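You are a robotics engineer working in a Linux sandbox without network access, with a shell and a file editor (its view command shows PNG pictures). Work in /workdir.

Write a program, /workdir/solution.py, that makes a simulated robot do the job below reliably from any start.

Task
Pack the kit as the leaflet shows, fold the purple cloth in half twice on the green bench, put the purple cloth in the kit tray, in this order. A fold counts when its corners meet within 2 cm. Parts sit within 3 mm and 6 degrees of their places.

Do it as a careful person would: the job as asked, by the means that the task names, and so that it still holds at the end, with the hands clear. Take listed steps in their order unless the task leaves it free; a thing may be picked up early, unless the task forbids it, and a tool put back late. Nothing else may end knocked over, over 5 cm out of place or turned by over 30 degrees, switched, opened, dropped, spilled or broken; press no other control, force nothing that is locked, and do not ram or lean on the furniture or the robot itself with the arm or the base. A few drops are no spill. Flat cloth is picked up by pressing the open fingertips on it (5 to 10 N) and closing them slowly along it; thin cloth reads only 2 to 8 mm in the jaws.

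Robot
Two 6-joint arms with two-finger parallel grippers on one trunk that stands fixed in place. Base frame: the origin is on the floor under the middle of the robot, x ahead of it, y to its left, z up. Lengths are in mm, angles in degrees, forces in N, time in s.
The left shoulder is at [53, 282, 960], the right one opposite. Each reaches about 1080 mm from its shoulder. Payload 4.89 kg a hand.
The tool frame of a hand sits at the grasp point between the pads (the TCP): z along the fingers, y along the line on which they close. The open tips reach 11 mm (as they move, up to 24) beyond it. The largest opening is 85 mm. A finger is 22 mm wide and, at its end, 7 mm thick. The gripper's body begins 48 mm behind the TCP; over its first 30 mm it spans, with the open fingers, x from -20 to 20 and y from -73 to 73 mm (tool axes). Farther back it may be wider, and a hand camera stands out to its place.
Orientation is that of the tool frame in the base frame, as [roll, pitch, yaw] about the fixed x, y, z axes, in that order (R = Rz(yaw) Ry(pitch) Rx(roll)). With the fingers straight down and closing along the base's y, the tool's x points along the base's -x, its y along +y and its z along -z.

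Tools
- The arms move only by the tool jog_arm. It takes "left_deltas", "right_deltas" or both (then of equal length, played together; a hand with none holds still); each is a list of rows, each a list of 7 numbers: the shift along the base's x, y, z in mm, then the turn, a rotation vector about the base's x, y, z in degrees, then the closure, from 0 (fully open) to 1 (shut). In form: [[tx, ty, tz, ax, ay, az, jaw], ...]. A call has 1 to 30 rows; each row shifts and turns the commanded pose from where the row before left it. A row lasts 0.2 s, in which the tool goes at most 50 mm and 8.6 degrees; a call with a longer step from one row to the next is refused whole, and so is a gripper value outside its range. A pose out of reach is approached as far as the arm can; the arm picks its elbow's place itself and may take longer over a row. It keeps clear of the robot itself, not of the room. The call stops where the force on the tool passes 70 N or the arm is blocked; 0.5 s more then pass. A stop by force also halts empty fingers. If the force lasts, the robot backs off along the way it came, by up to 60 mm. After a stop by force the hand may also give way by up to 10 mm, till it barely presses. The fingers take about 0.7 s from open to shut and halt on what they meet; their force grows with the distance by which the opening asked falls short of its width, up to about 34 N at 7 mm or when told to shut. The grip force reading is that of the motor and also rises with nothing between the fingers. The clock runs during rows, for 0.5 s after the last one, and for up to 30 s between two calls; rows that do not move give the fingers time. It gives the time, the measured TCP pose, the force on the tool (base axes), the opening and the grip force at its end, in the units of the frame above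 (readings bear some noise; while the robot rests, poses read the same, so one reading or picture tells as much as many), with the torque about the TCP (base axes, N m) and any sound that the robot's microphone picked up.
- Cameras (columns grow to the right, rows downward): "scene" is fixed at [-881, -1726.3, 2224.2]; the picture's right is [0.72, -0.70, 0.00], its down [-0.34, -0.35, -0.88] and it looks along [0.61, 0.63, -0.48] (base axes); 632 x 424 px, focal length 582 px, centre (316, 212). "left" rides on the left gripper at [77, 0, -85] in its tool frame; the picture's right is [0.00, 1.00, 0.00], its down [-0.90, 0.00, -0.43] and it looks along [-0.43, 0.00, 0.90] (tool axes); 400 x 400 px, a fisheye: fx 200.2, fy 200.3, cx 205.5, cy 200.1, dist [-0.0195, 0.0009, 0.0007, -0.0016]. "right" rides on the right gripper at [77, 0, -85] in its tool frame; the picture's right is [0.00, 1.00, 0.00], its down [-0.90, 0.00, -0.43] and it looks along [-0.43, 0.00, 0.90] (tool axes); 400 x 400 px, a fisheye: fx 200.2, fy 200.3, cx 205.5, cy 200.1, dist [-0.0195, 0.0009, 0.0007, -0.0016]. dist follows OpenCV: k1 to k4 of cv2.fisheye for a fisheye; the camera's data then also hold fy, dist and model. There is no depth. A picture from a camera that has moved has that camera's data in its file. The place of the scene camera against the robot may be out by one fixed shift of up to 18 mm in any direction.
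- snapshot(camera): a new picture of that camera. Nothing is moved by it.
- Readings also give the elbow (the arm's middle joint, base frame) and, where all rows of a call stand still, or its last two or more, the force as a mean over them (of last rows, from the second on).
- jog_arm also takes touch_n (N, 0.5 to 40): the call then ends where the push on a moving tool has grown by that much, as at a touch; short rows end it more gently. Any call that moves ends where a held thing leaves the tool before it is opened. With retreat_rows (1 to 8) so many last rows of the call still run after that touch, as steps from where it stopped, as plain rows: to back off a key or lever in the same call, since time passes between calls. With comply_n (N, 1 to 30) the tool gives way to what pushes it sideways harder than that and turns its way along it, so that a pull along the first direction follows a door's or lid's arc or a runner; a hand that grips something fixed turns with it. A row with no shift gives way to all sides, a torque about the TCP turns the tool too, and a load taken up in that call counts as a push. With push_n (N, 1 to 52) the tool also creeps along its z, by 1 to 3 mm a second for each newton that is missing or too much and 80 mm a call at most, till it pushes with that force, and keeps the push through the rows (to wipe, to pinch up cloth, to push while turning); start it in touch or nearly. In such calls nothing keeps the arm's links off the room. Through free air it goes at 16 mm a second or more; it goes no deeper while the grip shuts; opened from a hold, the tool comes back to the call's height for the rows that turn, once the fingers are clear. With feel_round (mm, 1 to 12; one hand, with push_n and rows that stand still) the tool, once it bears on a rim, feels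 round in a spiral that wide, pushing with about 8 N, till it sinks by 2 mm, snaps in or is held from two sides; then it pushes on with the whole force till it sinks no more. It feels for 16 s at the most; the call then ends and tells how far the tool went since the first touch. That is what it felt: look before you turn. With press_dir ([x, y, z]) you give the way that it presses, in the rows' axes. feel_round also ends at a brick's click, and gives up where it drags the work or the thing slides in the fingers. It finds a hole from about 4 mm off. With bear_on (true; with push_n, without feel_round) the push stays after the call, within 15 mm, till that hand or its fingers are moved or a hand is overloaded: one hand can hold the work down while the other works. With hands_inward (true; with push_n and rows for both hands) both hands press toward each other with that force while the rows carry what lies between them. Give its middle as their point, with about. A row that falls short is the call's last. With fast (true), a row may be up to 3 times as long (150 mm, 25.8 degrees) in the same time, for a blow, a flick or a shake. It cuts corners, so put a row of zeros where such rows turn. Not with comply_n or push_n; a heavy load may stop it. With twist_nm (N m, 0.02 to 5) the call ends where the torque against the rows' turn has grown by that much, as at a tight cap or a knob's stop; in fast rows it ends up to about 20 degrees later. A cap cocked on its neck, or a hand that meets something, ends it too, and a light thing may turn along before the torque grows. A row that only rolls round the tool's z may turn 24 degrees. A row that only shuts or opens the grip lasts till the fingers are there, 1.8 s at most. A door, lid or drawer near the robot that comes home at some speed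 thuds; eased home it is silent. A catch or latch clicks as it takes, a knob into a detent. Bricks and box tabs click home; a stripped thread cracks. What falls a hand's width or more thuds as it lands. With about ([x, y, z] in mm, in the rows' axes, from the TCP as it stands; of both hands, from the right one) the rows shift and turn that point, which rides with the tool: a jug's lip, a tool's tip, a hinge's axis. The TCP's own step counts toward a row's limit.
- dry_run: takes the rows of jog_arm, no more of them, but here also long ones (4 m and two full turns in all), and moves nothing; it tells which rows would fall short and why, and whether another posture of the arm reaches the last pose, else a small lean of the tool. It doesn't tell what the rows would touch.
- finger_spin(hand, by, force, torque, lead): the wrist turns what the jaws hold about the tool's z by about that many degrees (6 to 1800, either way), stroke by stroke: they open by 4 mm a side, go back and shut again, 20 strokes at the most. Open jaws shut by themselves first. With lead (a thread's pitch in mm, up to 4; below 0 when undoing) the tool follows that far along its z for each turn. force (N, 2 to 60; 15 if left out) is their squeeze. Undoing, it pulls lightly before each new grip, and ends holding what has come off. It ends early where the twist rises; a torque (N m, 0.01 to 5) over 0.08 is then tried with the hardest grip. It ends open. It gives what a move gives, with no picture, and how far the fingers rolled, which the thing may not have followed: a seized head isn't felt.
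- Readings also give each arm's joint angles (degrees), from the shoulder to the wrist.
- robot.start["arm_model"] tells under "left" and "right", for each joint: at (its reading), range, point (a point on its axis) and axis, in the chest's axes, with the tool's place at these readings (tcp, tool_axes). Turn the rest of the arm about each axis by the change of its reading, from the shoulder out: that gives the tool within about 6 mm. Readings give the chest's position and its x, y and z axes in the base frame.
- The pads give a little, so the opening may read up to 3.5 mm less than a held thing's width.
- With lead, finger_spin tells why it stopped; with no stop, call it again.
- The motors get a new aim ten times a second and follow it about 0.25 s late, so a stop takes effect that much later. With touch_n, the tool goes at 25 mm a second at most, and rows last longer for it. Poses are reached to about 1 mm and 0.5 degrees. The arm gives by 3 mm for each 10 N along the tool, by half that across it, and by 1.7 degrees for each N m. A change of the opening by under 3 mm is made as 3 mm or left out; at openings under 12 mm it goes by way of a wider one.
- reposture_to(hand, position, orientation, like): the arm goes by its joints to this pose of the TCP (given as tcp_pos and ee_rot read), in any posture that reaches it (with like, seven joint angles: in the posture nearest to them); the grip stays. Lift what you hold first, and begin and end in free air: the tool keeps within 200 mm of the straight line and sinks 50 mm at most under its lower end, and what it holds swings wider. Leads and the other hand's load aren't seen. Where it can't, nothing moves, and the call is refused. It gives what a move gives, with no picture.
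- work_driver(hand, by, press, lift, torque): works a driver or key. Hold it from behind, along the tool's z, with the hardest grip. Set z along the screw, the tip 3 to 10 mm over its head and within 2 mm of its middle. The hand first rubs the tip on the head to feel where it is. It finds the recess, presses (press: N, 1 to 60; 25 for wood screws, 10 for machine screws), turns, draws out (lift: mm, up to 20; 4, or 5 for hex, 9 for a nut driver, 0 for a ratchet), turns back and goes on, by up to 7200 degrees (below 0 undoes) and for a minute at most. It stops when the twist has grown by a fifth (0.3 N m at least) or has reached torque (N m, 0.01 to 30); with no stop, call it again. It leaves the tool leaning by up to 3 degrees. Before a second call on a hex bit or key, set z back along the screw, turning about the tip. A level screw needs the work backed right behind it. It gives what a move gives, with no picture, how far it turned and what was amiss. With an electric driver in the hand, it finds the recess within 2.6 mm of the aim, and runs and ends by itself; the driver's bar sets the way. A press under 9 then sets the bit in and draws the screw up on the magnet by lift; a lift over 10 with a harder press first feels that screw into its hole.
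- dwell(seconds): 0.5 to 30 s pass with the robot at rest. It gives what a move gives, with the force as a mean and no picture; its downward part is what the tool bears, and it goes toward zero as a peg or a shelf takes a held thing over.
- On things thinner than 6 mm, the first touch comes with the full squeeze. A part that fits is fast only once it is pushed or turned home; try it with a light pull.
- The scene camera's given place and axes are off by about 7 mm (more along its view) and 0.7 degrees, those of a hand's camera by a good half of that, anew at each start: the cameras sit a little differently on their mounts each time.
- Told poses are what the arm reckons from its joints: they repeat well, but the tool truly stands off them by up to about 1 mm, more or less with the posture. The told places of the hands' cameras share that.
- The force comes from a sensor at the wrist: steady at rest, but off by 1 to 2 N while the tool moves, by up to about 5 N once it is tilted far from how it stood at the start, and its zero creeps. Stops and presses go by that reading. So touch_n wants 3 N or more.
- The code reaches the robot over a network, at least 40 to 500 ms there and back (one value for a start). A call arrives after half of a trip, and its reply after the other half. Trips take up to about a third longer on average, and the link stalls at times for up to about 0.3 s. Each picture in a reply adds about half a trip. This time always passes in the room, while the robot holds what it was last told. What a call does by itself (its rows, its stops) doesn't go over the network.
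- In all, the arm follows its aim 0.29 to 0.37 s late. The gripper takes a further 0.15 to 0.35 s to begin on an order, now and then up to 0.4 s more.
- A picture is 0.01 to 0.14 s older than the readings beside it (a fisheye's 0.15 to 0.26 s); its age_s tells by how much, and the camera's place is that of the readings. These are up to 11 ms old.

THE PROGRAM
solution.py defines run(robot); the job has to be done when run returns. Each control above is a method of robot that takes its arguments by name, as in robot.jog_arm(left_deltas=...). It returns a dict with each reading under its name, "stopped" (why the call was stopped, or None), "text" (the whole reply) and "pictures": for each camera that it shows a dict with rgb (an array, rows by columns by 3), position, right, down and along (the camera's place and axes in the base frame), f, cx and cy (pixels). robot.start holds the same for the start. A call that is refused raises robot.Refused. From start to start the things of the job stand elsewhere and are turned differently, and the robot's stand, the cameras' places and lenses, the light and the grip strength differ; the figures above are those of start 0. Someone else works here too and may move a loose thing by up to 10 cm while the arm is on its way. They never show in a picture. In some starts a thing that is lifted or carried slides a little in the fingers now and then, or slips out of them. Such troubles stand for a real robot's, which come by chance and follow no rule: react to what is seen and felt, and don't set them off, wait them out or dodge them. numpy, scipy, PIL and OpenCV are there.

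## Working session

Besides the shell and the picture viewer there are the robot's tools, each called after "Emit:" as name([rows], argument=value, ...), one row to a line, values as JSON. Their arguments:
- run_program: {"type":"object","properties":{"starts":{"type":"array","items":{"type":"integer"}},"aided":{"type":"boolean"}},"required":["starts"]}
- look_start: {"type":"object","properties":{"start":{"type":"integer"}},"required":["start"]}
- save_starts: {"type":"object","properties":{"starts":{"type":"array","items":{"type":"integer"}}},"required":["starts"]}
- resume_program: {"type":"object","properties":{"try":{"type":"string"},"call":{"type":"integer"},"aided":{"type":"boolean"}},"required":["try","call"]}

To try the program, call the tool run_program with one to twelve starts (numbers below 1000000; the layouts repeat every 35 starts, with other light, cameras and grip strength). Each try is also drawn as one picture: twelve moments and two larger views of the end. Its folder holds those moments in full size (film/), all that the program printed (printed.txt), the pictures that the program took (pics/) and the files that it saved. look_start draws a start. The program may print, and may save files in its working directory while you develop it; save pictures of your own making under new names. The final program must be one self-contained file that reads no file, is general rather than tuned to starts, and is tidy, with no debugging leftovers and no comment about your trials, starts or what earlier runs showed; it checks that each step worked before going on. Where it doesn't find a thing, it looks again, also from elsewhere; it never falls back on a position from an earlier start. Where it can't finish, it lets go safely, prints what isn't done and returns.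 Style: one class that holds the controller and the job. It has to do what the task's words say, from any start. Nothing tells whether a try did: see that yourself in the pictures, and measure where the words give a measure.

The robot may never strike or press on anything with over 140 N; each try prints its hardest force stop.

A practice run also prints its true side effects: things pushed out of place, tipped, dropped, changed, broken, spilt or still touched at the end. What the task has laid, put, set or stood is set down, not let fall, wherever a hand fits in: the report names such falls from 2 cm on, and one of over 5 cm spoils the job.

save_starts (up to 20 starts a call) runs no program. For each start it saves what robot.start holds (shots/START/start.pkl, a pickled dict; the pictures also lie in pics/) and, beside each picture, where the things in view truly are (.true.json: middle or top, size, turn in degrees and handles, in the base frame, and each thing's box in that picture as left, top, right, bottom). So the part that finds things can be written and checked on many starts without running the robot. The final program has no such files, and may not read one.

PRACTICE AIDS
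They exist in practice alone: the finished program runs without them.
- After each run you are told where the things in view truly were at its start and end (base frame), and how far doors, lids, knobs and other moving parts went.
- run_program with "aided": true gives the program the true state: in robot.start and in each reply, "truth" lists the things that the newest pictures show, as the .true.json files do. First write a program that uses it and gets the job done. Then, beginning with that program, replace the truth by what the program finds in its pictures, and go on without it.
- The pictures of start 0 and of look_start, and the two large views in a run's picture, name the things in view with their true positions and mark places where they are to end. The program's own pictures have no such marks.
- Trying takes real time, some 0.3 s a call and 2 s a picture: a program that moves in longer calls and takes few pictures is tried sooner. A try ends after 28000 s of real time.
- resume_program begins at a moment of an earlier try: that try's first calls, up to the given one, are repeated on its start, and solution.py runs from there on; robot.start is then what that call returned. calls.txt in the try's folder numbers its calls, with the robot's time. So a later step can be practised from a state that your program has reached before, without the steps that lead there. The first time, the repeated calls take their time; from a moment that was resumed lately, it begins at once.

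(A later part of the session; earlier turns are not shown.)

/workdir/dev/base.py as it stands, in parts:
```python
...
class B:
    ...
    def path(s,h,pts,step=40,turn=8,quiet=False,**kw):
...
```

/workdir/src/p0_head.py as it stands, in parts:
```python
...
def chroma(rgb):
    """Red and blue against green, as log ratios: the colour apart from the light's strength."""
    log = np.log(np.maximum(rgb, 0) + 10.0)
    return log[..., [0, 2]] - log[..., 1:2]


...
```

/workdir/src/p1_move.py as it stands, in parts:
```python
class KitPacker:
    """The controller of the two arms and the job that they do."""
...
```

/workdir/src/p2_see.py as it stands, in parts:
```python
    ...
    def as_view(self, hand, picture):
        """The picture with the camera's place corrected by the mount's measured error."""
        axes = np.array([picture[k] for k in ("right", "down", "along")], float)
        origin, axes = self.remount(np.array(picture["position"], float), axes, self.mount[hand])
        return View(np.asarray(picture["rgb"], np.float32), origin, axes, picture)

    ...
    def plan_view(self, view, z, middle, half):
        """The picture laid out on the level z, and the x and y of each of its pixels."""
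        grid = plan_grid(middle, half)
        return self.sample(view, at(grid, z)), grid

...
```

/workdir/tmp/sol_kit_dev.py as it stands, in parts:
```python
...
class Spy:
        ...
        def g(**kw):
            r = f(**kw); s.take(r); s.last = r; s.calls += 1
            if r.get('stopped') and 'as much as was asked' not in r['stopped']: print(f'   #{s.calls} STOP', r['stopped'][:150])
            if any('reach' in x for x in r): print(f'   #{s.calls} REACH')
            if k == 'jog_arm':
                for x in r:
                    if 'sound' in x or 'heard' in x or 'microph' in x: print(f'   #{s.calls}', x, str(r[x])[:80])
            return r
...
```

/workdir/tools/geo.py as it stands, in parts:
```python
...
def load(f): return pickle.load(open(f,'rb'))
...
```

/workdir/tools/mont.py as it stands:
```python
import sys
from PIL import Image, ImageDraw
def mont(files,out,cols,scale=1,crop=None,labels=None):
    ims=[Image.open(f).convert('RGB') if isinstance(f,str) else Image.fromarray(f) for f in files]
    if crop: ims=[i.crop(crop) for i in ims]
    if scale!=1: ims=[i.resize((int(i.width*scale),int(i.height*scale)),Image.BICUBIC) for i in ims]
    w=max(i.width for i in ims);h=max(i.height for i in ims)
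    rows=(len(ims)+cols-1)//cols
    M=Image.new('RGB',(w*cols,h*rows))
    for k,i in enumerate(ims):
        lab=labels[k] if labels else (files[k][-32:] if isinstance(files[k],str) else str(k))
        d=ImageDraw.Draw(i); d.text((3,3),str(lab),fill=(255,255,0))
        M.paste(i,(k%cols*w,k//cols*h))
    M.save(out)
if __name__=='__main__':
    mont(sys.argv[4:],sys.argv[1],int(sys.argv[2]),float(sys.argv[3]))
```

Emit:
run_program(starts=[200,201,202,203,204,205,206,207,208,209,210,211])

```text
start 200: the program ran to its end; ended at 716 s after 416 calls; force stops 0; side effects: none; picture: runs/074_start200/film.png
truly, at the start (base frame, mm): kit tray middle [821.0, 39.0, 769.0], turned -92.0 degrees; short black spool middle [845.0, -255.0, 766.0], turned 76.0 degrees; short red spool middle [821.0, -130.0, 766.0], turned 60.0 degrees; short teal spool middle [925.0, -279.0, 766.0], turned 150.0 degrees; short purple spool middle [829.0, -194.0, 766.0], turned -101.0 degrees; short white spool middle [766.0, -347.0, 766.0], turned -102.0 degrees; yellow bead tube middle [710.0, -300.0, 768.0], turned 76.0 degrees; pink bead tube middle [741.0, -187.0, 768.0], turned 136.0 degrees; blue bead tube middle [758.0, -289.0, 768.0], turned 88.0 degrees; orange bead tube middle [758.0, -125.0, 768.0], turned -109.0 degrees; green bead tube middle [838.0, -311.0, 768.0], turned 94.0 degrees; purple cloth middle [807.0, 371.0, 741.0], its own corners [[667.0, 507.0, 741.0], [669.0, 247.0, 741.0], [933.0, 244.0, 741.0], [931.0, 503.0, 741.0]], 100% lying open; green bench top [925.0, 260.0, 740.0], turned -90.0 degrees; kit tray top [762.0, 40.0, 745.0], turned -92.0 degrees
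truly, at the end (base frame, mm): kit tray middle [821.0, 40.0, 769.0], turned -92.0 degrees; short black spool middle [936.0, 120.0, 790.0], turned 46.0 degrees; short red spool middle [934.0, 78.0, 790.0], turned 39.0 degrees; short teal spool middle [933.0, 36.0, 790.0], turned 170.0 degrees; short purple spool middle [932.0, -6.0, 790.0], turned -80.0 degrees; short white spool middle [931.0, -48.0, 790.0], turned -87.0 degrees; yellow bead tube middle [875.0, 122.0, 773.0], turned 111.0 degrees; pink bead tube middle [874.0, 81.0, 773.0], turned 124.0 degrees; blue bead tube middle [871.0, 38.0, 773.0], turned 82.0 degrees; orange bead tube middle [871.0, -4.0, 773.0], turned -114.0 degrees; green bead tube middle [868.0, -45.0, 773.0], turned 89.0 degrees; purple cloth middle [766.0, 56.0, 750.0], its own corners [[702.0, 107.0, 747.0], [708.0, 96.0, 747.0], [703.0, 94.0, 748.0], [699.0, 100.0, 751.0]], 26% lying open; green bench top [925.0, 260.0, 740.0], turned -90.0 degrees; kit tray top [762.0, 42.0, 745.0], turned -92.0 degrees; class kit leaflet middle [1087.0, -82.0, 873.0], turned -89.0 degrees
The kit is packed, and the folded cloth lies in the tray.

start 201: the program ran to its end; ended at 479 s after 325 calls; force stops 0; side effects: none; picture: runs/074_start201/film.png
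truly, at the start (base frame, mm): kit tray middle [792.0, 72.0, 769.0], turned -91.0 degrees; short black spool middle [847.0, -342.0, 766.0], turned 3.0 degrees; short red spool middle [835.0, -100.0, 766.0], turned 125.0 degrees; short teal spool middle [783.0, -305.0, 766.0], turned -161.0 degrees; short purple spool middle [697.0, -116.0, 766.0], turned 178.0 degrees; short white spool middle [779.0, -223.0, 766.0], turned 129.0 degrees; yellow bead tube middle [626.0, -179.0, 768.0], turned 83.0 degrees; pink bead tube middle [645.0, -104.0, 768.0], turned -179.0 degrees; blue bead tube middle [857.0, -191.0, 768.0], turned -115.0 degrees; orange bead tube middle [641.0, -333.0, 768.0], turned 106.0 degrees; green bead tube middle [808.0, -153.0, 768.0], turned -95.0 degrees; purple cloth middle [856.0, 342.0, 741.0], its own corners [[727.0, 488.0, 741.0], [710.0, 229.0, 741.0], [973.0, 205.0, 741.0], [991.0, 464.0, 741.0]], 100% lying open; green bench top [875.0, 260.0, 740.0], turned -90.0 degrees; kit tray top [733.0, 73.0, 745.0], turned -91.0 degrees
truly, at the end (base frame, mm): kit tray middle [791.0, 76.0, 769.0], turned -92.0 degrees; short black spool middle [905.0, 156.0, 790.0], turned -4.0 degrees; short red spool middle [904.0, 114.0, 790.0], turned 140.0 degrees; short teal spool middle [902.0, 72.0, 790.0], turned -142.0 degrees; short purple spool middle [901.0, 30.0, 790.0], turned 172.0 degrees; short white spool middle [899.0, -12.0, 790.0], turned 148.0 degrees; yellow bead tube middle [844.0, 158.0, 773.0], turned 68.0 degrees; pink bead tube middle [842.0, 116.0, 773.0], turned 175.0 degrees; blue bead tube middle [841.0, 74.0, 773.0], turned -118.0 degrees; orange bead tube middle [839.0, 32.0, 773.0], turned 95.0 degrees; green bead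 tube middle [838.0, -10.0, 773.0], turned -101.0 degrees; purple cloth middle [856.0, 342.0, 741.0], its own corners [[727.0, 488.0, 741.0], [710.0, 229.0, 741.0], [973.0, 205.0, 741.0], [991.0, 464.0, 741.0]], 100% lying open; green bench top [875.0, 260.0, 740.0], turned -90.0 degrees; kit tray top [732.0, 78.0, 745.0], turned -92.0 degrees
Not done: folding the cloth, putting the cloth in the tray (the bench's edge is not to be seen).

start 202: the program ran to its end; ended at 795 s after 430 calls; force stops 0; side effects: none; picture: runs/074_start202/film.png
truly, at the start (base frame, mm): kit tray middle [783.0, 138.0, 769.0], turned -89.0 degrees; short black spool middle [661.0, -210.0, 766.0], turned -77.0 degrees; short red spool middle [797.0, -153.0, 766.0], turned 89.0 degrees; short teal spool middle [717.0, -148.0, 766.0], turned -82.0 degrees; short purple spool middle [749.0, -47.0, 766.0], turned 110.0 degrees; short white spool middle [902.0, -240.0, 766.0], turned -95.0 degrees; yellow bead tube middle [871.0, -42.0, 768.0], turned 177.0 degrees; pink bead tube middle [811.0, -29.0, 768.0], turned 32.0 degrees; blue bead tube middle [739.0, -207.0, 768.0], turned -152.0 degrees; orange bead tube middle [856.0, -113.0, 768.0], turned 129.0 degrees; green bead tube middle [920.0, -109.0, 768.0], turned 77.0 degrees; purple cloth middle [785.0, 463.0, 741.0], its own corners [[656.0, 609.0, 741.0], [640.0, 350.0, 744.0], [902.0, 327.0, 741.0], [920.0, 585.0, 741.0]], 100% lying open; green bench top [875.0, 360.0, 740.0], turned -90.0 degrees; kit tray top [724.0, 137.0, 745.0], turned -89.0 degrees
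truly, at the end (base frame, mm): kit tray middle [788.0, 141.0, 769.0], turned -91.0 degrees; short black spool middle [900.0, 224.0, 790.0], turned -93.0 degrees; short red spool middle [900.0, 182.0, 790.0], turned 38.0 degrees; short teal spool middle [899.0, 140.0, 790.0], turned -120.0 degrees; short purple spool middle [899.0, 98.0, 790.0], turned 123.0 degrees; short white spool middle [898.0, 56.0, 790.0], turned -76.0 degrees; yellow bead tube middle [839.0, 225.0, 773.0], turned 135.0 degrees; pink bead tube middle [839.0, 183.0, 773.0], turned 26.0 degrees; blue bead tube middle [838.0, 141.0, 773.0], turned -155.0 degrees; orange bead tube middle [838.0, 99.0, 773.0], turned 123.0 degrees; green bead tube middle [837.0, 57.0, 773.0], turned 70.0 degrees; purple cloth middle [730.0, 157.0, 750.0], its own corners [[665.0, 210.0, 746.0], [671.0, 196.0, 747.0], [667.0, 198.0, 748.0], [664.0, 201.0, 748.0]], 26% lying open; green bench top [875.0, 360.0, 740.0], turned -90.0 degrees; kit tray top [729.0, 142.0, 745.0], turned -91.0 degrees; class kit leaflet middle [1052.0, -57.0, 873.0], turned -90.0 degrees
The kit is packed, and the folded cloth lies in the tray.

start 203: the program ran to its end; ended at 792 s after 492 calls; force stops 0; side effects: none; picture: runs/074_start203/film.png
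truly, at the start (base frame, mm): kit tray middle [817.0, 42.0, 769.0], turned -87.0 degrees; short black spool middle [734.0, -169.0, 766.0], turned 91.0 degrees; short red spool middle [718.0, -326.0, 766.0], turned -90.0 degrees; short teal spool middle [951.0, -136.0, 766.0], turned 151.0 degrees; short purple spool middle [865.0, -199.0, 766.0], turned -1.0 degrees; short white spool middle [854.0, -283.0, 766.0], turned 102.0 degrees; yellow bead tube middle [839.0, -131.0, 768.0], turned -171.0 degrees; pink bead tube middle [788.0, -224.0, 768.0], turned 101.0 degrees; blue bead tube middle [695.0, -277.0, 768.0], turned -68.0 degrees; orange bead tube middle [762.0, -111.0, 768.0], turned 171.0 degrees; green bead tube middle [909.0, -249.0, 768.0], turned 141.0 degrees; purple cloth middle [864.0, 376.0, 741.0], its own corners [[743.0, 529.0, 741.0], [712.0, 271.0, 741.0], [973.0, 233.0, 741.0], [1005.0, 491.0, 741.0]], 100% lying open; green bench top [925.0, 260.0, 740.0], turned -90.0 degrees; kit tray top [758.0, 39.0, 745.0], turned -87.0 degrees
truly, at the end (base frame, mm): kit tray middle [816.0, 45.0, 769.0], turned -88.0 degrees; short black spool middle [924.0, 132.0, 790.0], turned 84.0 degrees; short red spool middle [926.0, 91.0, 790.0], turned -111.0 degrees; short teal spool middle [927.0, 49.0, 790.0], turned 161.0 degrees; short purple spool middle [929.0, 7.0, 790.0], turned 39.0 degrees; short white spool middle [930.0, -35.0, 790.0], turned 122.0 degrees; yellow bead tube middle [863.0, 131.0, 773.0], turned 179.0 degrees; pink bead tube middle [864.0, 89.0, 773.0], turned -104.0 degrees; blue bead tube middle [866.0, 47.0, 773.0], turned -69.0 degrees; orange bead tube middle [867.0, 5.0, 773.0], turned 161.0 degrees; green bead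 tube middle [869.0, -37.0, 773.0], turned 137.0 degrees; purple cloth middle [760.0, 54.0, 749.0], its own corners [[689.0, 105.0, 746.0], [693.0, 99.0, 747.0], [694.0, 106.0, 748.0], [694.0, 101.0, 748.0]], 27% lying open; green bench top [925.0, 260.0, 740.0], turned -90.0 degrees; kit tray top [757.0, 43.0, 745.0], turned -88.0 degrees; class kit leaflet middle [1092.0, -60.0, 873.0], turned -91.0 degrees
The kit is packed, and the folded cloth lies in the tray.

start 204: the program ran to its end; ended at 759 s after 418 calls; force stops 0; side effects: none; picture: runs/074_start204/film.png
truly, at the start (base frame, mm): kit tray middle [770.0, 111.0, 769.0], turned -92.0 degrees; short black spool middle [719.0, -98.0, 766.0], turned -37.0 degrees; short red spool middle [699.0, -186.0, 766.0], turned 27.0 degrees; short teal spool middle [637.0, -81.0, 766.0], turned 15.0 degrees; short purple spool middle [780.0, -286.0, 766.0], turned -22.0 degrees; short white spool middle [709.0, -256.0, 766.0], turned 154.0 degrees; yellow bead tube middle [645.0, -226.0, 768.0], turned -74.0 degrees; pink bead tube middle [822.0, -73.0, 768.0], turned -133.0 degrees; blue bead tube middle [910.0, -203.0, 768.0], turned 53.0 degrees; orange bead tube middle [810.0, -205.0, 768.0], turned 30.0 degrees; green bead tube middle [908.0, -96.0, 768.0], turned 78.0 degrees; purple cloth middle [800.0, 409.0, 741.0], its own corners [[654.0, 539.0, 741.0], [668.0, 280.0, 741.0], [931.0, 287.0, 741.0], [919.0, 547.0, 741.0]], 100% lying open; green bench top [875.0, 310.0, 740.0], turned -90.0 degrees; kit tray top [711.0, 112.0, 745.0], turned -92.0 degrees
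truly, at the end (base frame, mm): kit tray middle [767.0, 113.0, 769.0], turned -91.0 degrees; short black spool middle [881.0, 195.0, 790.0], turned -51.0 degrees; short red spool middle [880.0, 153.0, 790.0], turned 37.0 degrees; short teal spool middle [879.0, 111.0, 790.0], turned 36.0 degrees; short purple spool middle [878.0, 69.0, 790.0], turned -1.0 degrees; short white spool middle [877.0, 27.0, 790.0], turned 163.0 degrees; yellow bead tube middle [819.0, 196.0, 773.0], turned -89.0 degrees; pink bead tube middle [818.0, 154.0, 773.0], turned -143.0 degrees; blue bead tube middle [817.0, 112.0, 773.0], turned 43.0 degrees; orange bead tube middle [816.0, 70.0, 773.0], turned 25.0 degrees; green bead tube middle [816.0, 28.0, 773.0], turned 73.0 degrees; purple cloth middle [706.0, 124.0, 752.0], its own corners [[645.0, 186.0, 748.0], [648.0, 175.0, 747.0], [653.0, 173.0, 749.0], [647.0, 173.0, 750.0]], 26% lying open; green bench top [875.0, 310.0, 740.0], turned -90.0 degrees; kit tray top [708.0, 114.0, 745.0], turned -91.0 degrees; class kit leaflet middle [1052.0, -48.0, 873.0], turned -90.0 degrees
The kit is packed, and the folded cloth lies in the tray.

start 205: the program ran to its end; ended at 830 s after 451 calls; force stops 0; side effects: none; picture: runs/074_start205/film.png
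truly, at the start (base frame, mm): kit tray middle [789.0, 61.0, 769.0], turned -94.0 degrees; short black spool middle [920.0, -340.0, 766.0], turned -82.0 degrees; short red spool middle [701.0, -137.0, 766.0], turned 50.0 degrees; short teal spool middle [735.0, -211.0, 766.0], turned -134.0 degrees; short purple spool middle [656.0, -290.0, 766.0], turned -108.0 degrees; short white spool middle [875.0, -183.0, 766.0], turned 37.0 degrees; yellow bead tube middle [905.0, -128.0, 768.0], turned 65.0 degrees; pink bead tube middle [840.0, -111.0, 768.0], turned -84.0 degrees; blue bead tube middle [773.0, -308.0, 768.0], turned -63.0 degrees; orange bead tube middle [659.0, -360.0, 768.0], turned -151.0 degrees; green bead tube middle [639.0, -102.0, 768.0], turned -136.0 degrees; purple cloth middle [795.0, 362.0, 741.0], its own corners [[660.0, 502.0, 741.0], [655.0, 242.0, 741.0], [917.0, 233.0, 741.0], [924.0, 490.0, 741.0]], 100% lying open; green bench top [875.0, 260.0, 740.0], turned -90.0 degrees; kit tray top [730.0, 65.0, 745.0], turned -94.0 degrees; class kit leaflet middle [1053.0, -100.0, 873.0], turned -90.0 degrees
truly, at the end (base frame, mm): kit tray middle [789.0, 64.0, 769.0], turned -93.0 degrees; short black spool middle [905.0, 143.0, 790.0], turned -64.0 degrees; short red spool middle [903.0, 101.0, 790.0], turned 41.0 degrees; short teal spool middle [900.0, 59.0, 790.0], turned -118.0 degrees; short purple spool middle [898.0, 17.0, 790.0], turned -123.0 degrees; short white spool middle [896.0, -25.0, 790.0], turned 53.0 degrees; yellow bead tube middle [844.0, 146.0, 773.0], turned 34.0 degrees; pink bead tube middle [841.0, 104.0, 773.0], turned -89.0 degrees; blue bead tube middle [838.0, 62.0, 773.0], turned -73.0 degrees; orange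 bead tube middle [836.0, 20.0, 773.0], turned -161.0 degrees; green bead tube middle [834.0, -22.0, 773.0], turned -146.0 degrees; purple cloth middle [730.0, 83.0, 750.0], its own corners [[670.0, 138.0, 748.0], [675.0, 126.0, 747.0], [672.0, 130.0, 750.0], [663.0, 129.0, 748.0]], 27% lying open; green bench top [875.0, 260.0, 740.0], turned -90.0 degrees; kit tray top [730.0, 67.0, 745.0], turned -93.0 degrees; class kit leaflet middle [1053.0, -100.0, 873.0], turned -90.0 degrees
The kit is packed, and the folded cloth lies in the tray.

start 206: the program ran to its end; ended at 719 s after 422 calls; force stops 0; side effects: none; picture: runs/074_start206/film.png
truly, at the start (base frame, mm): kit tray middle [815.0, 64.0, 769.0], turned 85.0 degrees; short black spool middle [781.0, -122.0, 766.0], turned 81.0 degrees; short red spool middle [871.0, -189.0, 766.0], turned -40.0 degrees; short teal spool middle [752.0, -213.0, 766.0], turned 163.0 degrees; short purple spool middle [761.0, -299.0, 766.0], turned -76.0 degrees; short white spool middle [894.0, -336.0, 766.0], turned 95.0 degrees; yellow bead tube middle [958.0, -102.0, 768.0], turned 110.0 degrees; pink bead tube middle [828.0, -313.0, 768.0], turned 161.0 degrees; blue bead tube middle [953.0, -168.0, 768.0], turned -77.0 degrees; orange bead tube middle [863.0, -132.0, 768.0], turned -77.0 degrees; green bead tube middle [726.0, -102.0, 768.0], turned -80.0 degrees; purple cloth middle [816.0, 399.0, 741.0], its own corners [[676.0, 536.0, 741.0], [677.0, 276.0, 741.0], [941.0, 271.0, 741.0], [941.0, 530.0, 741.0]], 100% lying open; green bench top [925.0, 260.0, 740.0], turned -90.0 degrees; kit tray top [874.0, 59.0, 745.0], turned 85.0 degrees
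truly, at the end (base frame, mm): kit tray middle [818.0, 66.0, 769.0], turned 85.0 degrees; short black spool middle [699.0, -7.0, 790.0], turned 80.0 degrees; short red spool middle [703.0, 34.0, 790.0], turned -30.0 degrees; short teal spool middle [707.0, 76.0, 790.0], turned 177.0 degrees; short purple spool middle [711.0, 118.0, 790.0], turned -56.0 degrees; short white spool middle [715.0, 160.0, 790.0], turned 73.0 degrees; yellow bead tube middle [760.0, -13.0, 773.0], turned 154.0 degrees; pink bead tube middle [764.0, 29.0, 773.0], turned -149.0 degrees; blue bead tube middle [769.0, 71.0, 773.0], turned -27.0 degrees; orange bead tube middle [773.0, 113.0, 773.0], turned -28.0 degrees; green bead tube middle [777.0, 155.0, 773.0], turned -32.0 degrees; purple cloth middle [881.0, 73.0, 749.0], its own corners [[817.0, 131.0, 746.0], [821.0, 123.0, 747.0], [825.0, 135.0, 747.0], [823.0, 131.0, 748.0]], 27% lying open; green bench top [925.0, 260.0, 740.0], turned -90.0 degrees; kit tray top [877.0, 60.0, 745.0], turned 85.0 degrees; class kit leaflet middle [1093.0, -144.0, 873.0], turned -88.0 degrees
The kit is packed, and the folded cloth lies in the tray.

start 207: the program ran to its end; ended at 620 s after 417 calls; force stops 0; side effects: none; picture: runs/074_start207/film.png
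truly, at the start (base frame, mm): kit tray middle [780.0, 91.0, 769.0], turned -90.0 degrees; short black spool middle [767.0, -242.0, 766.0], turned -88.0 degrees; short red spool middle [886.0, -296.0, 766.0], turned -169.0 degrees; short teal spool middle [724.0, -71.0, 766.0], turned 136.0 degrees; short purple spool middle [844.0, -208.0, 766.0], turned 108.0 degrees; short white spool middle [870.0, -81.0, 766.0], turned 163.0 degrees; yellow bead tube middle [692.0, -179.0, 768.0], turned 132.0 degrees; pink bead tube middle [915.0, -241.0, 768.0], turned 135.0 degrees; blue bead tube middle [813.0, -114.0, 768.0], turned -16.0 degrees; orange bead tube middle [752.0, -154.0, 768.0], turned 27.0 degrees; green bead tube middle [690.0, -249.0, 768.0], turned 77.0 degrees; purple cloth middle [847.0, 419.0, 741.0], its own corners [[711.0, 559.0, 741.0], [707.0, 299.0, 741.0], [971.0, 289.0, 741.0], [975.0, 547.0, 741.0]], 100% lying open; green bench top [875.0, 310.0, 740.0], turned -90.0 degrees; kit tray top [721.0, 91.0, 745.0], turned -90.0 degrees
truly, at the end (base frame, mm): kit tray middle [781.0, 92.0, 769.0], turned -90.0 degrees; short black spool middle [893.0, 177.0, 790.0], turned -112.0 degrees; short red spool middle [893.0, 135.0, 790.0], turned -158.0 degrees; short teal spool middle [893.0, 93.0, 790.0], turned 141.0 degrees; short purple spool middle [893.0, 51.0, 790.0], turned 129.0 degrees; short white spool middle [893.0, 9.0, 790.0], turned -142.0 degrees; yellow bead tube middle [830.0, 177.0, 773.0], turned 91.0 degrees; pink bead tube middle [830.0, 135.0, 773.0], turned 129.0 degrees; blue bead tube middle [832.0, 93.0, 773.0], turned -64.0 degrees; orange bead tube middle [831.0, 51.0, 773.0], turned 23.0 degrees; green bead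 tube middle [832.0, 9.0, 773.0], turned 72.0 degrees; purple cloth middle [724.0, 100.0, 749.0], its own corners [[657.0, 154.0, 746.0], [661.0, 144.0, 747.0], [658.0, 154.0, 748.0], [657.0, 145.0, 748.0]], 27% lying open; green bench top [875.0, 310.0, 740.0], turned -90.0 degrees; kit tray top [722.0, 92.0, 745.0], turned -90.0 degrees; class kit leaflet middle [1053.0, -50.0, 873.0], turned -90.0 degrees
The kit is packed, and the folded cloth lies in the tray.

start 208: the program ran to its end; ended at 695 s after 419 calls; force stops 0; side effects: none; picture: runs/074_start208/film.png
truly, at the start (base frame, mm): kit tray middle [829.0, 66.0, 769.0], turned -94.0 degrees; short black spool middle [806.0, -364.0, 766.0], turned -123.0 degrees; short red spool middle [730.0, -185.0, 766.0], turned 5.0 degrees; short teal spool middle [691.0, -275.0, 766.0], turned -88.0 degrees; short purple spool middle [692.0, -130.0, 766.0], turned -12.0 degrees; short white spool middle [902.0, -163.0, 766.0], turned -166.0 degrees; yellow bead tube middle [823.0, -266.0, 768.0], turned 2.0 degrees; pink bead tube middle [937.0, -274.0, 768.0], turned -49.0 degrees; blue bead tube middle [671.0, -330.0, 768.0], turned 78.0 degrees; orange bead tube middle [851.0, -215.0, 768.0], turned 83.0 degrees; green bead tube middle [751.0, -283.0, 768.0], turned -68.0 degrees; purple cloth middle [842.0, 373.0, 741.0], its own corners [[697.0, 505.0, 741.0], [708.0, 245.0, 741.0], [972.0, 250.0, 741.0], [962.0, 509.0, 741.0]], 100% lying open; green bench top [925.0, 260.0, 740.0], turned -90.0 degrees; kit tray top [770.0, 70.0, 745.0], turned -94.0 degrees
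truly, at the end (base frame, mm): kit tray middle [828.0, 69.0, 769.0], turned -95.0 degrees; short black spool middle [946.0, 143.0, 790.0], turned -140.0 degrees; short red spool middle [943.0, 102.0, 790.0], turned -10.0 degrees; short teal spool middle [939.0, 60.0, 790.0], turned -89.0 degrees; short purple spool middle [936.0, 18.0, 790.0], turned 2.0 degrees; short white spool middle [932.0, -24.0, 790.0], turned -133.0 degrees; yellow bead tube middle [886.0, 149.0, 773.0], turned -45.0 degrees; pink bead tube middle [882.0, 107.0, 773.0], turned -53.0 degrees; blue bead tube middle [878.0, 65.0, 773.0], turned 67.0 degrees; orange bead tube middle [874.0, 24.0, 773.0], turned 73.0 degrees; green bead tube middle [871.0, -19.0, 773.0], turned -79.0 degrees; purple cloth middle [772.0, 86.0, 749.0], its own corners [[710.0, 147.0, 746.0], [713.0, 140.0, 747.0], [713.0, 147.0, 748.0], [711.0, 141.0, 748.0]], 27% lying open; green bench top [925.0, 260.0, 740.0], turned -90.0 degrees; kit tray top [769.0, 74.0, 745.0], turned -95.0 degrees; class kit leaflet middle [1103.0, -100.0, 873.0], turned -90.0 degrees
The kit is packed, and the folded cloth lies in the tray.

start 209: the program ran to its end; ended at 701 s after 421 calls; force stops 0; side effects: none; picture: runs/074_start209/film.png
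truly, at the start (base frame, mm): kit tray middle [780.0, 122.0, 769.0], turned -90.0 degrees; short black spool middle [881.0, -282.0, 766.0], turned -26.0 degrees; short red spool middle [804.0, -70.0, 766.0], turned 46.0 degrees; short teal spool middle [843.0, -161.0, 766.0], turned -155.0 degrees; short purple spool middle [912.0, -219.0, 766.0], turned 57.0 degrees; short white spool middle [671.0, -246.0, 766.0], turned -30.0 degrees; yellow bead tube middle [738.0, -195.0, 768.0], turned -139.0 degrees; pink bead tube middle [670.0, -37.0, 768.0], turned 20.0 degrees; blue bead tube middle [775.0, -276.0, 768.0], turned 22.0 degrees; orange bead tube middle [723.0, -262.0, 768.0], turned 92.0 degrees; green bead tube middle [703.0, -89.0, 768.0], turned 70.0 degrees; purple cloth middle [825.0, 390.0, 741.0], its own corners [[686.0, 527.0, 741.0], [686.0, 267.0, 741.0], [949.0, 262.0, 741.0], [950.0, 521.0, 741.0]], 100% lying open; green bench top [875.0, 310.0, 740.0], turned -90.0 degrees; kit tray top [721.0, 122.0, 745.0], turned -90.0 degrees
truly, at the end (base frame, mm): kit tray middle [778.0, 126.0, 769.0], turned -91.0 degrees; short black spool middle [891.0, 208.0, 790.0], turned -37.0 degrees; short red spool middle [891.0, 166.0, 790.0], turned 76.0 degrees; short teal spool middle [890.0, 124.0, 790.0], turned -141.0 degrees; short purple spool middle [889.0, 82.0, 790.0], turned 77.0 degrees; short white spool middle [889.0, 40.0, 790.0], turned -6.0 degrees; yellow bead tube middle [830.0, 209.0, 773.0], turned -162.0 degrees; pink bead tube middle [829.0, 167.0, 773.0], turned 43.0 degrees; blue bead tube middle [829.0, 125.0, 773.0], turned -5.0 degrees; orange bead tube middle [828.0, 83.0, 773.0], turned 85.0 degrees; green bead tube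 middle [827.0, 41.0, 773.0], turned 65.0 degrees; purple cloth middle [718.0, 145.0, 750.0], its own corners [[653.0, 200.0, 746.0], [659.0, 188.0, 747.0], [658.0, 185.0, 747.0], [654.0, 192.0, 748.0]], 26% lying open; green bench top [875.0, 310.0, 740.0], turned -90.0 degrees; kit tray top [719.0, 127.0, 745.0], turned -91.0 degrees; class kit leaflet middle [1053.0, -50.0, 873.0], turned -90.0 degrees
The kit is packed, and the folded cloth lies in the tray.

start 210: the program ran to its end; ended at 649 s after 422 calls; force stops 0; side effects: none; picture: runs/074_start210/film.png
truly, at the start (base frame, mm): kit tray middle [782.0, 114.0, 769.0], turned -85.0 degrees; short black spool middle [793.0, -98.0, 766.0], turned 95.0 degrees; short red spool middle [838.0, -203.0, 766.0], turned -81.0 degrees; short teal spool middle [898.0, -148.0, 766.0], turned 91.0 degrees; short purple spool middle [854.0, -48.0, 766.0], turned 89.0 degrees; short white spool middle [606.0, -250.0, 766.0], turned 70.0 degrees; yellow bead tube middle [650.0, -166.0, 768.0], turned -62.0 degrees; pink bead tube middle [778.0, -299.0, 768.0], turned 33.0 degrees; blue bead tube middle [736.0, -190.0, 768.0], turned -5.0 degrees; orange bead tube middle [874.0, -300.0, 768.0], turned 96.0 degrees; green bead tube middle [889.0, -236.0, 768.0], turned 24.0 degrees; purple cloth middle [805.0, 388.0, 741.0], its own corners [[689.0, 545.0, 741.0], [650.0, 287.0, 741.0], [910.0, 244.0, 741.0], [950.0, 498.0, 741.0]], 100% lying open; green bench top [875.0, 310.0, 740.0], turned -90.0 degrees; kit tray top [724.0, 109.0, 745.0], turned -85.0 degrees
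truly, at the end (base frame, mm): kit tray middle [782.0, 114.0, 769.0], turned -85.0 degrees; short black spool middle [885.0, 208.0, 790.0], turned 89.0 degrees; short red spool middle [889.0, 167.0, 790.0], turned -56.0 degrees; short teal spool middle [893.0, 124.0, 790.0], turned 105.0 degrees; short purple spool middle [897.0, 82.0, 790.0], turned 108.0 degrees; short white spool middle [900.0, 41.0, 790.0], turned 95.0 degrees; yellow bead tube middle [823.0, 202.0, 773.0], turned -72.0 degrees; pink bead tube middle [827.0, 161.0, 773.0], turned 34.0 degrees; blue bead tube middle [831.0, 120.0, 773.0], turned -4.0 degrees; orange bead tube middle [835.0, 77.0, 773.0], turned 97.0 degrees; green bead tube middle [839.0, 36.0, 773.0], turned 24.0 degrees; purple cloth middle [723.0, 124.0, 752.0], its own corners [[654.0, 175.0, 746.0], [662.0, 165.0, 747.0], [657.0, 153.0, 747.0], [654.0, 161.0, 749.0]], 26% lying open; green bench top [875.0, 310.0, 740.0], turned -90.0 degrees; kit tray top [723.0, 109.0, 745.0], turned -85.0 degrees; class kit leaflet middle [1053.0, -50.0, 873.0], turned -90.0 degrees
The kit is packed, and the folded cloth lies in the tray.

start 211: the program ran to its end; ended at 714 s after 428 calls; force stops 0; side effects: none; picture: runs/074_start211/film.png
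truly, at the start (base frame, mm): kit tray middle [843.0, 102.0, 769.0], turned -89.0 degrees; short black spool middle [767.0, -217.0, 766.0], turned 97.0 degrees; short red spool middle [715.0, -76.0, 766.0], turned 35.0 degrees; short teal spool middle [851.0, -225.0, 766.0], turned 170.0 degrees; short purple spool middle [852.0, -59.0, 766.0], turned -93.0 degrees; short white spool middle [896.0, -139.0, 766.0], turned 13.0 degrees; yellow bead tube middle [943.0, -86.0, 768.0], turned 76.0 degrees; pink bead tube middle [680.0, -253.0, 768.0], turned -59.0 degrees; blue bead tube middle [693.0, -130.0, 768.0], turned -16.0 degrees; orange bead tube middle [941.0, -188.0, 768.0], turned -2.0 degrees; green bead tube middle [706.0, -196.0, 768.0], turned -98.0 degrees; purple cloth middle [845.0, 407.0, 741.0], its own corners [[691.0, 527.0, 741.0], [721.0, 269.0, 742.0], [984.0, 294.0, 741.0], [955.0, 551.0, 741.0]], 100% lying open; green bench top [925.0, 310.0, 740.0], turned -90.0 degrees; kit tray top [784.0, 101.0, 745.0], turned -89.0 degrees
truly, at the end (base frame, mm): kit tray middle [841.0, 103.0, 769.0], turned -90.0 degrees; short black spool middle [952.0, 188.0, 790.0], turned 53.0 degrees; short red spool middle [952.0, 146.0, 790.0], turned 20.0 degrees; short teal spool middle [953.0, 104.0, 790.0], turned 170.0 degrees; short purple spool middle [953.0, 62.0, 790.0], turned -64.0 degrees; short white spool middle [953.0, 20.0, 790.0], turned 62.0 degrees; yellow bead tube middle [890.0, 188.0, 773.0], turned 61.0 degrees; pink bead tube middle [890.0, 146.0, 773.0], turned -65.0 degrees; blue bead tube middle [891.0, 104.0, 773.0], turned 18.0 degrees; orange bead tube middle [891.0, 62.0, 773.0], turned -8.0 degrees; green bead tube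 middle [891.0, 20.0, 773.0], turned -103.0 degrees; purple cloth middle [782.0, 116.0, 749.0], its own corners [[712.0, 167.0, 746.0], [716.0, 161.0, 747.0], [718.0, 170.0, 748.0], [718.0, 164.0, 749.0]], 27% lying open; green bench top [925.0, 310.0, 740.0], turned -90.0 degrees; kit tray top [782.0, 103.0, 745.0], turned -90.0 degrees; class kit leaflet middle [1103.0, -50.0, 873.0], turned -90.0 degrees
The kit is packed, and the folded cloth lies in the tray.
```

```bash
cd /workdir; ls runs/074_start201/pics | tail -12; python - <<'E'
import sys,glob; sys.path[:0]=['/workdir/tools']
from mont import mont
from PIL import Image; import numpy as np
fs=sorted(glob.glob('/workdir/runs/074_start201/pics/*left.png'))[-5:]
mont([np.array(Image.open(f).convert('RGB')) for f in fs],'/workdir/tmp/a.png',5,0.9,labels=[f[-12:] for f in fs])
print(open(fs[-1][:-3]+'json').read()[:600])
E
```

```text
350_left.json
350_left.png
353_left.json
353_left.png
356_left.json
356_left.png
359_left.json
359_left.png
362_left.json
362_left.png
365_left.json
365_left.png
{"position": [795.5, 468.6, 959.2], "right": [0.0009, 1.0, 0.0001], "down": [0.9027, -0.0009, 0.4304], "along": [0.4304, -0.0003, -0.9027], "f": 200.2, "cx": 205.5, "cy": 200.1, "fy": 200.3, "dist": [-0.0195, 0.0009, 0.0007, -0.0016], "model": "fisheye", "age_s": 0.234}
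```

View /workdir/tmp/a.png

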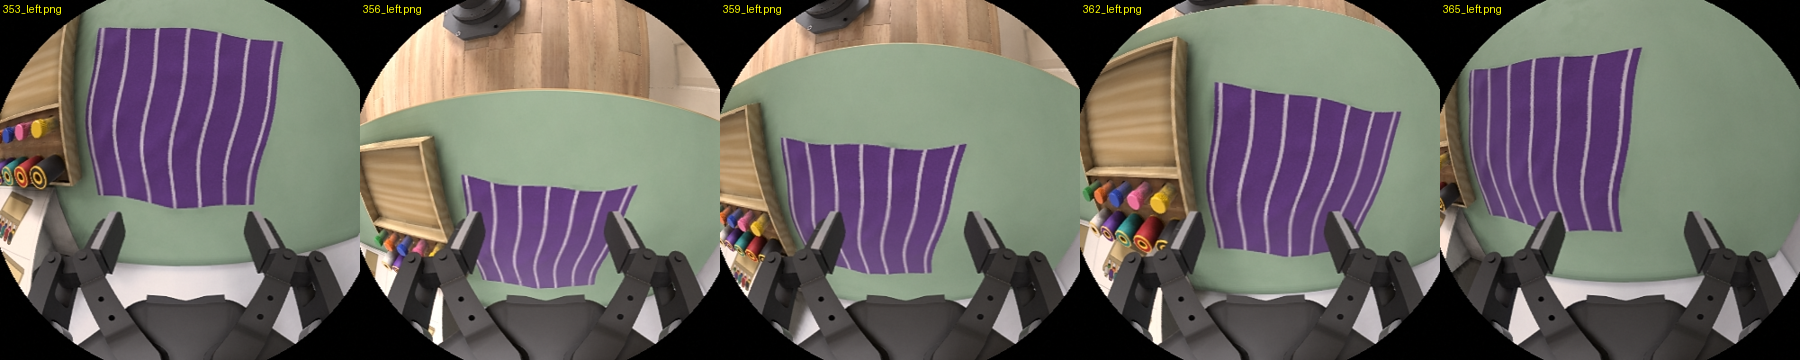

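```bash
cd /workdir; cat > tmp/w12.py <<'E'
import sys,glob,json,pickle; sys.path[:0]=['/workdir','/workdir/tools']
import numpy as np, solution as S
from PIL import Image
np.set_printoptions(precision=2,suppress=True,linewidth=200)
def loadpic(f):
    p=json.load(open(f[:-3]+'json')); p['rgb']=np.array(Image.open(f).convert('RGB')); return p
def view(p,cam):
    k=S.KitPacker.__new__(S.KitPacker); k.mount={cam:np.zeros(6)}; return k,k.as_view(cam,p)
if __name__=='__main__':
  seen={}
  for d in sorted(glob.glob('/workdir/runs/0[2-7]*')):
    n=d.split('start')[-1]
    for f in sorted(glob.glob(d+'/pics/*left.png')):
        p=json.load(open(f[:-3]+'json'))
        if np.linalg.norm(np.array(p['position'])-[800,400,1060])<5: seen[n]=f; break
  R=[]
  for n,f in seen.items():
    k,v=view(loadpic(f),'left'); img,g=k.plan_view(v,740,np.array([800,430.]),230); t=S.chroma(img).reshape(-1,2); px=img.reshape(-1,3)
    ok=px.max(1)>30; s=t.sum(1)
    bench=ok&(s<np.percentile(s[ok],30))&(t[:,0]<0); cl=ok&(t[:,1]>np.percentile(t[ok,1],85))
    R.append([int(n),*np.median(t[bench],0),np.median(px[bench,1]),*np.median(t[cl],0),np.median(px[cl,2])])
  R=np.array(R); print(len(R)); print(R[:,1:].mean(0),R[:,1:].std(0),R[:,1:].min(0),R[:,1:].max(0),sep='\n')
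  print(R[np.argsort(-R[:,1])[:6]]); print(R[np.argsort(R[:,5])[:4]]); print(R[np.argsort(R[:,4])[:4]]);  print(R[np.argsort(R[:,5]-R[:,4])[:4]]); print(np.corrcoef(R[:,1:].T))
E
python tmp/w12.py
```

```text
77
[ -0.25  -0.13 131.29   0.32   0.68  98.23]
[ 0.04  0.04 20.61  0.04  0.03 16.43]
[-0.34 -0.2  84.88  0.22  0.61 59.69]
[ -0.11  -0.03 195.95   0.44   0.78 151.42]
[[201.    -0.11  -0.16 153.7    0.44   0.65 113.84]
 [ 58.    -0.18  -0.18 139.55   0.39   0.63  94.1 ]
 [ 66.    -0.18  -0.2  140.28   0.39   0.61  94.99]
 [  1.    -0.18  -0.15 136.49   0.38   0.66  98.23]
 [ 71.    -0.19  -0.03 138.23   0.36   0.78 117.11]
 [106.    -0.2   -0.19 124.2    0.37   0.63  91.11]]
[[ 66.    -0.18  -0.2  140.28   0.39   0.61  94.99]
 [203.    -0.22  -0.2  123.09   0.35   0.62  82.77]
 [ 91.    -0.23  -0.2  132.95   0.34   0.62  91.48]
 [ 58.    -0.18  -0.18 139.55   0.39   0.63  94.1 ]]
[[ 73.    -0.34  -0.12 121.05   0.22   0.71  98.59]
 [ 36.    -0.32  -0.08 133.15   0.24   0.73 105.03]
 [ 79.    -0.31  -0.07 125.17   0.25   0.74 101.27]
 [211.    -0.31  -0.08 120.6    0.25   0.73  95.24]]
[[201.    -0.11  -0.16 153.7    0.44   0.65 113.84]
 [ 66.    -0.18  -0.2  140.28   0.39   0.61  94.99]
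 [ 58.    -0.18  -0.18 139.55   0.39   0.63  94.1 ]
 [ 20.    -0.2   -0.2  111.91   0.37   0.63  76.5 ]]
[[ 1.   -0.48 -0.02  0.98 -0.5  -0.13]
 [-0.48  1.    0.29 -0.53  0.98  0.48]
 [-0.02  0.29  1.   -0.1   0.18  0.96]
 [ 0.98 -0.53 -0.1   1.   -0.54 -0.22]
 [-0.5   0.98  0.18 -0.54  1.    0.39]
 [-0.13  0.48  0.96 -0.22  0.39  1.  ]]
```

```bash
cd /workdir; cat > tmp/w13.py <<'E'
import sys; sys.path[:0]=['/workdir/tmp']
from w12 import *
import cv2
def est(rgb):
    patches=cv2.resize(np.float32(rgb),(50,50),interpolation=cv2.INTER_AREA).reshape(-1,3)
    tint=S.chroma(patches[patches[:,1]>40])
    return np.median(tint[np.argsort(tint.sum(1))[:len(tint)//6]],0)
print(sorted(glob.glob('/workdir/runs/074_start201/pics/*png'))[:4])
seen={}
for d in sorted(glob.glob('/workdir/runs/0[2-7]*')):
    n=d.split('start')[-1]
    if not glob.glob(d+'/pics/000_left.png'): continue
    for f in sorted(glob.glob(d+'/pics/*left.png')):
        p=json.load(open(f[:-3]+'json'))
        if np.linalg.norm(np.array(p['position'])-[800,400,1060])<5: seen[n]=(d,f); break
R=[]
for n,(d,f) in seen.items():
    rs=[g for g in sorted(glob.glob(d+'/pics/*right.png')) if np.linalg.norm(np.array(json.load(open(g[:-3]+'json'))['position'])-[760,-190,1060])<5]
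    a=est(loadpic(d+'/pics/000_left.png')['rgb']); b=est(loadpic(f)['rgb']); c=est(loadpic(d+'/pics/000_right.png')['rgb'])
    R.append([int(n),*a,*(b-a),*c,*(est(loadpic(rs[0])['rgb'])-c if rs else [np.nan]*2),*(c-a)])
R=np.array(R); np.set_printoptions(precision=3); print(len(R)); print(*[f(R[:,1:],0) for f in (np.nanmean,np.nanstd,np.nanmin,np.nanmax)],sep='\n'); print(R[R[:,0]==201])
E
python tmp/w13.py
```

```text
['/workdir/runs/074_start201/pics/000_left.png', '/workdir/runs/074_start201/pics/000_right.png', '/workdir/runs/074_start201/pics/000_scene.png', '/workdir/runs/074_start201/pics/003_left.png']
77
[-0.238 -0.133 -0.008  0.001 -0.196 -0.137 -0.06   0.009  0.042 -0.005]
[0.038 0.035 0.007 0.004 0.086 0.036 0.106 0.023 0.088 0.033]
[-0.333 -0.202 -0.03  -0.014 -0.336 -0.205 -0.328 -0.024 -0.094 -0.092]
[-0.109 -0.031  0.006  0.018  0.095 -0.042  0.005  0.074  0.428  0.081]
[[201.     -0.109  -0.159  -0.003   0.002   0.078  -0.162  -0.312   0.061   0.187  -0.004]]
```

```bash
cd /workdir; sed -i "s#a=est(loadpic(d+'/pics/000_left.png')\['rgb'\])#a=est(loadpic(sorted(glob.glob(d+'/pics/*left.png'))[1])['rgb'])#; s#c=est(loadpic(d+'/pics/000_right.png')\['rgb'\])#c=est(loadpic(sorted(glob.glob(d+'/pics/*right.png'))[1])['rgb']) if rs else np.full(2,np.nan)#; s#len(tint)//6#len(tint)//8#" tmp/w13.py; python tmp/w13.py
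```

```text
['/workdir/runs/074_start201/pics/000_left.png', '/workdir/runs/074_start201/pics/000_right.png', '/workdir/runs/074_start201/pics/000_scene.png', '/workdir/runs/074_start201/pics/003_left.png']
77
[-0.241 -0.134 -0.006  0.002 -0.238 -0.132  0.006 -0.004 -0.002  0.005]
[0.037 0.033 0.008 0.007 0.033 0.031 0.01  0.008 0.044 0.03 ]
[-0.323 -0.202 -0.04  -0.025 -0.303 -0.194 -0.027 -0.027 -0.122 -0.052]
[-0.112 -0.044  0.017  0.029 -0.18  -0.055  0.036  0.019  0.127  0.077]
[[201.     -0.112  -0.168  -0.003   0.01   -0.234  -0.091  -0.003  -0.01   -0.122   0.077]]
```

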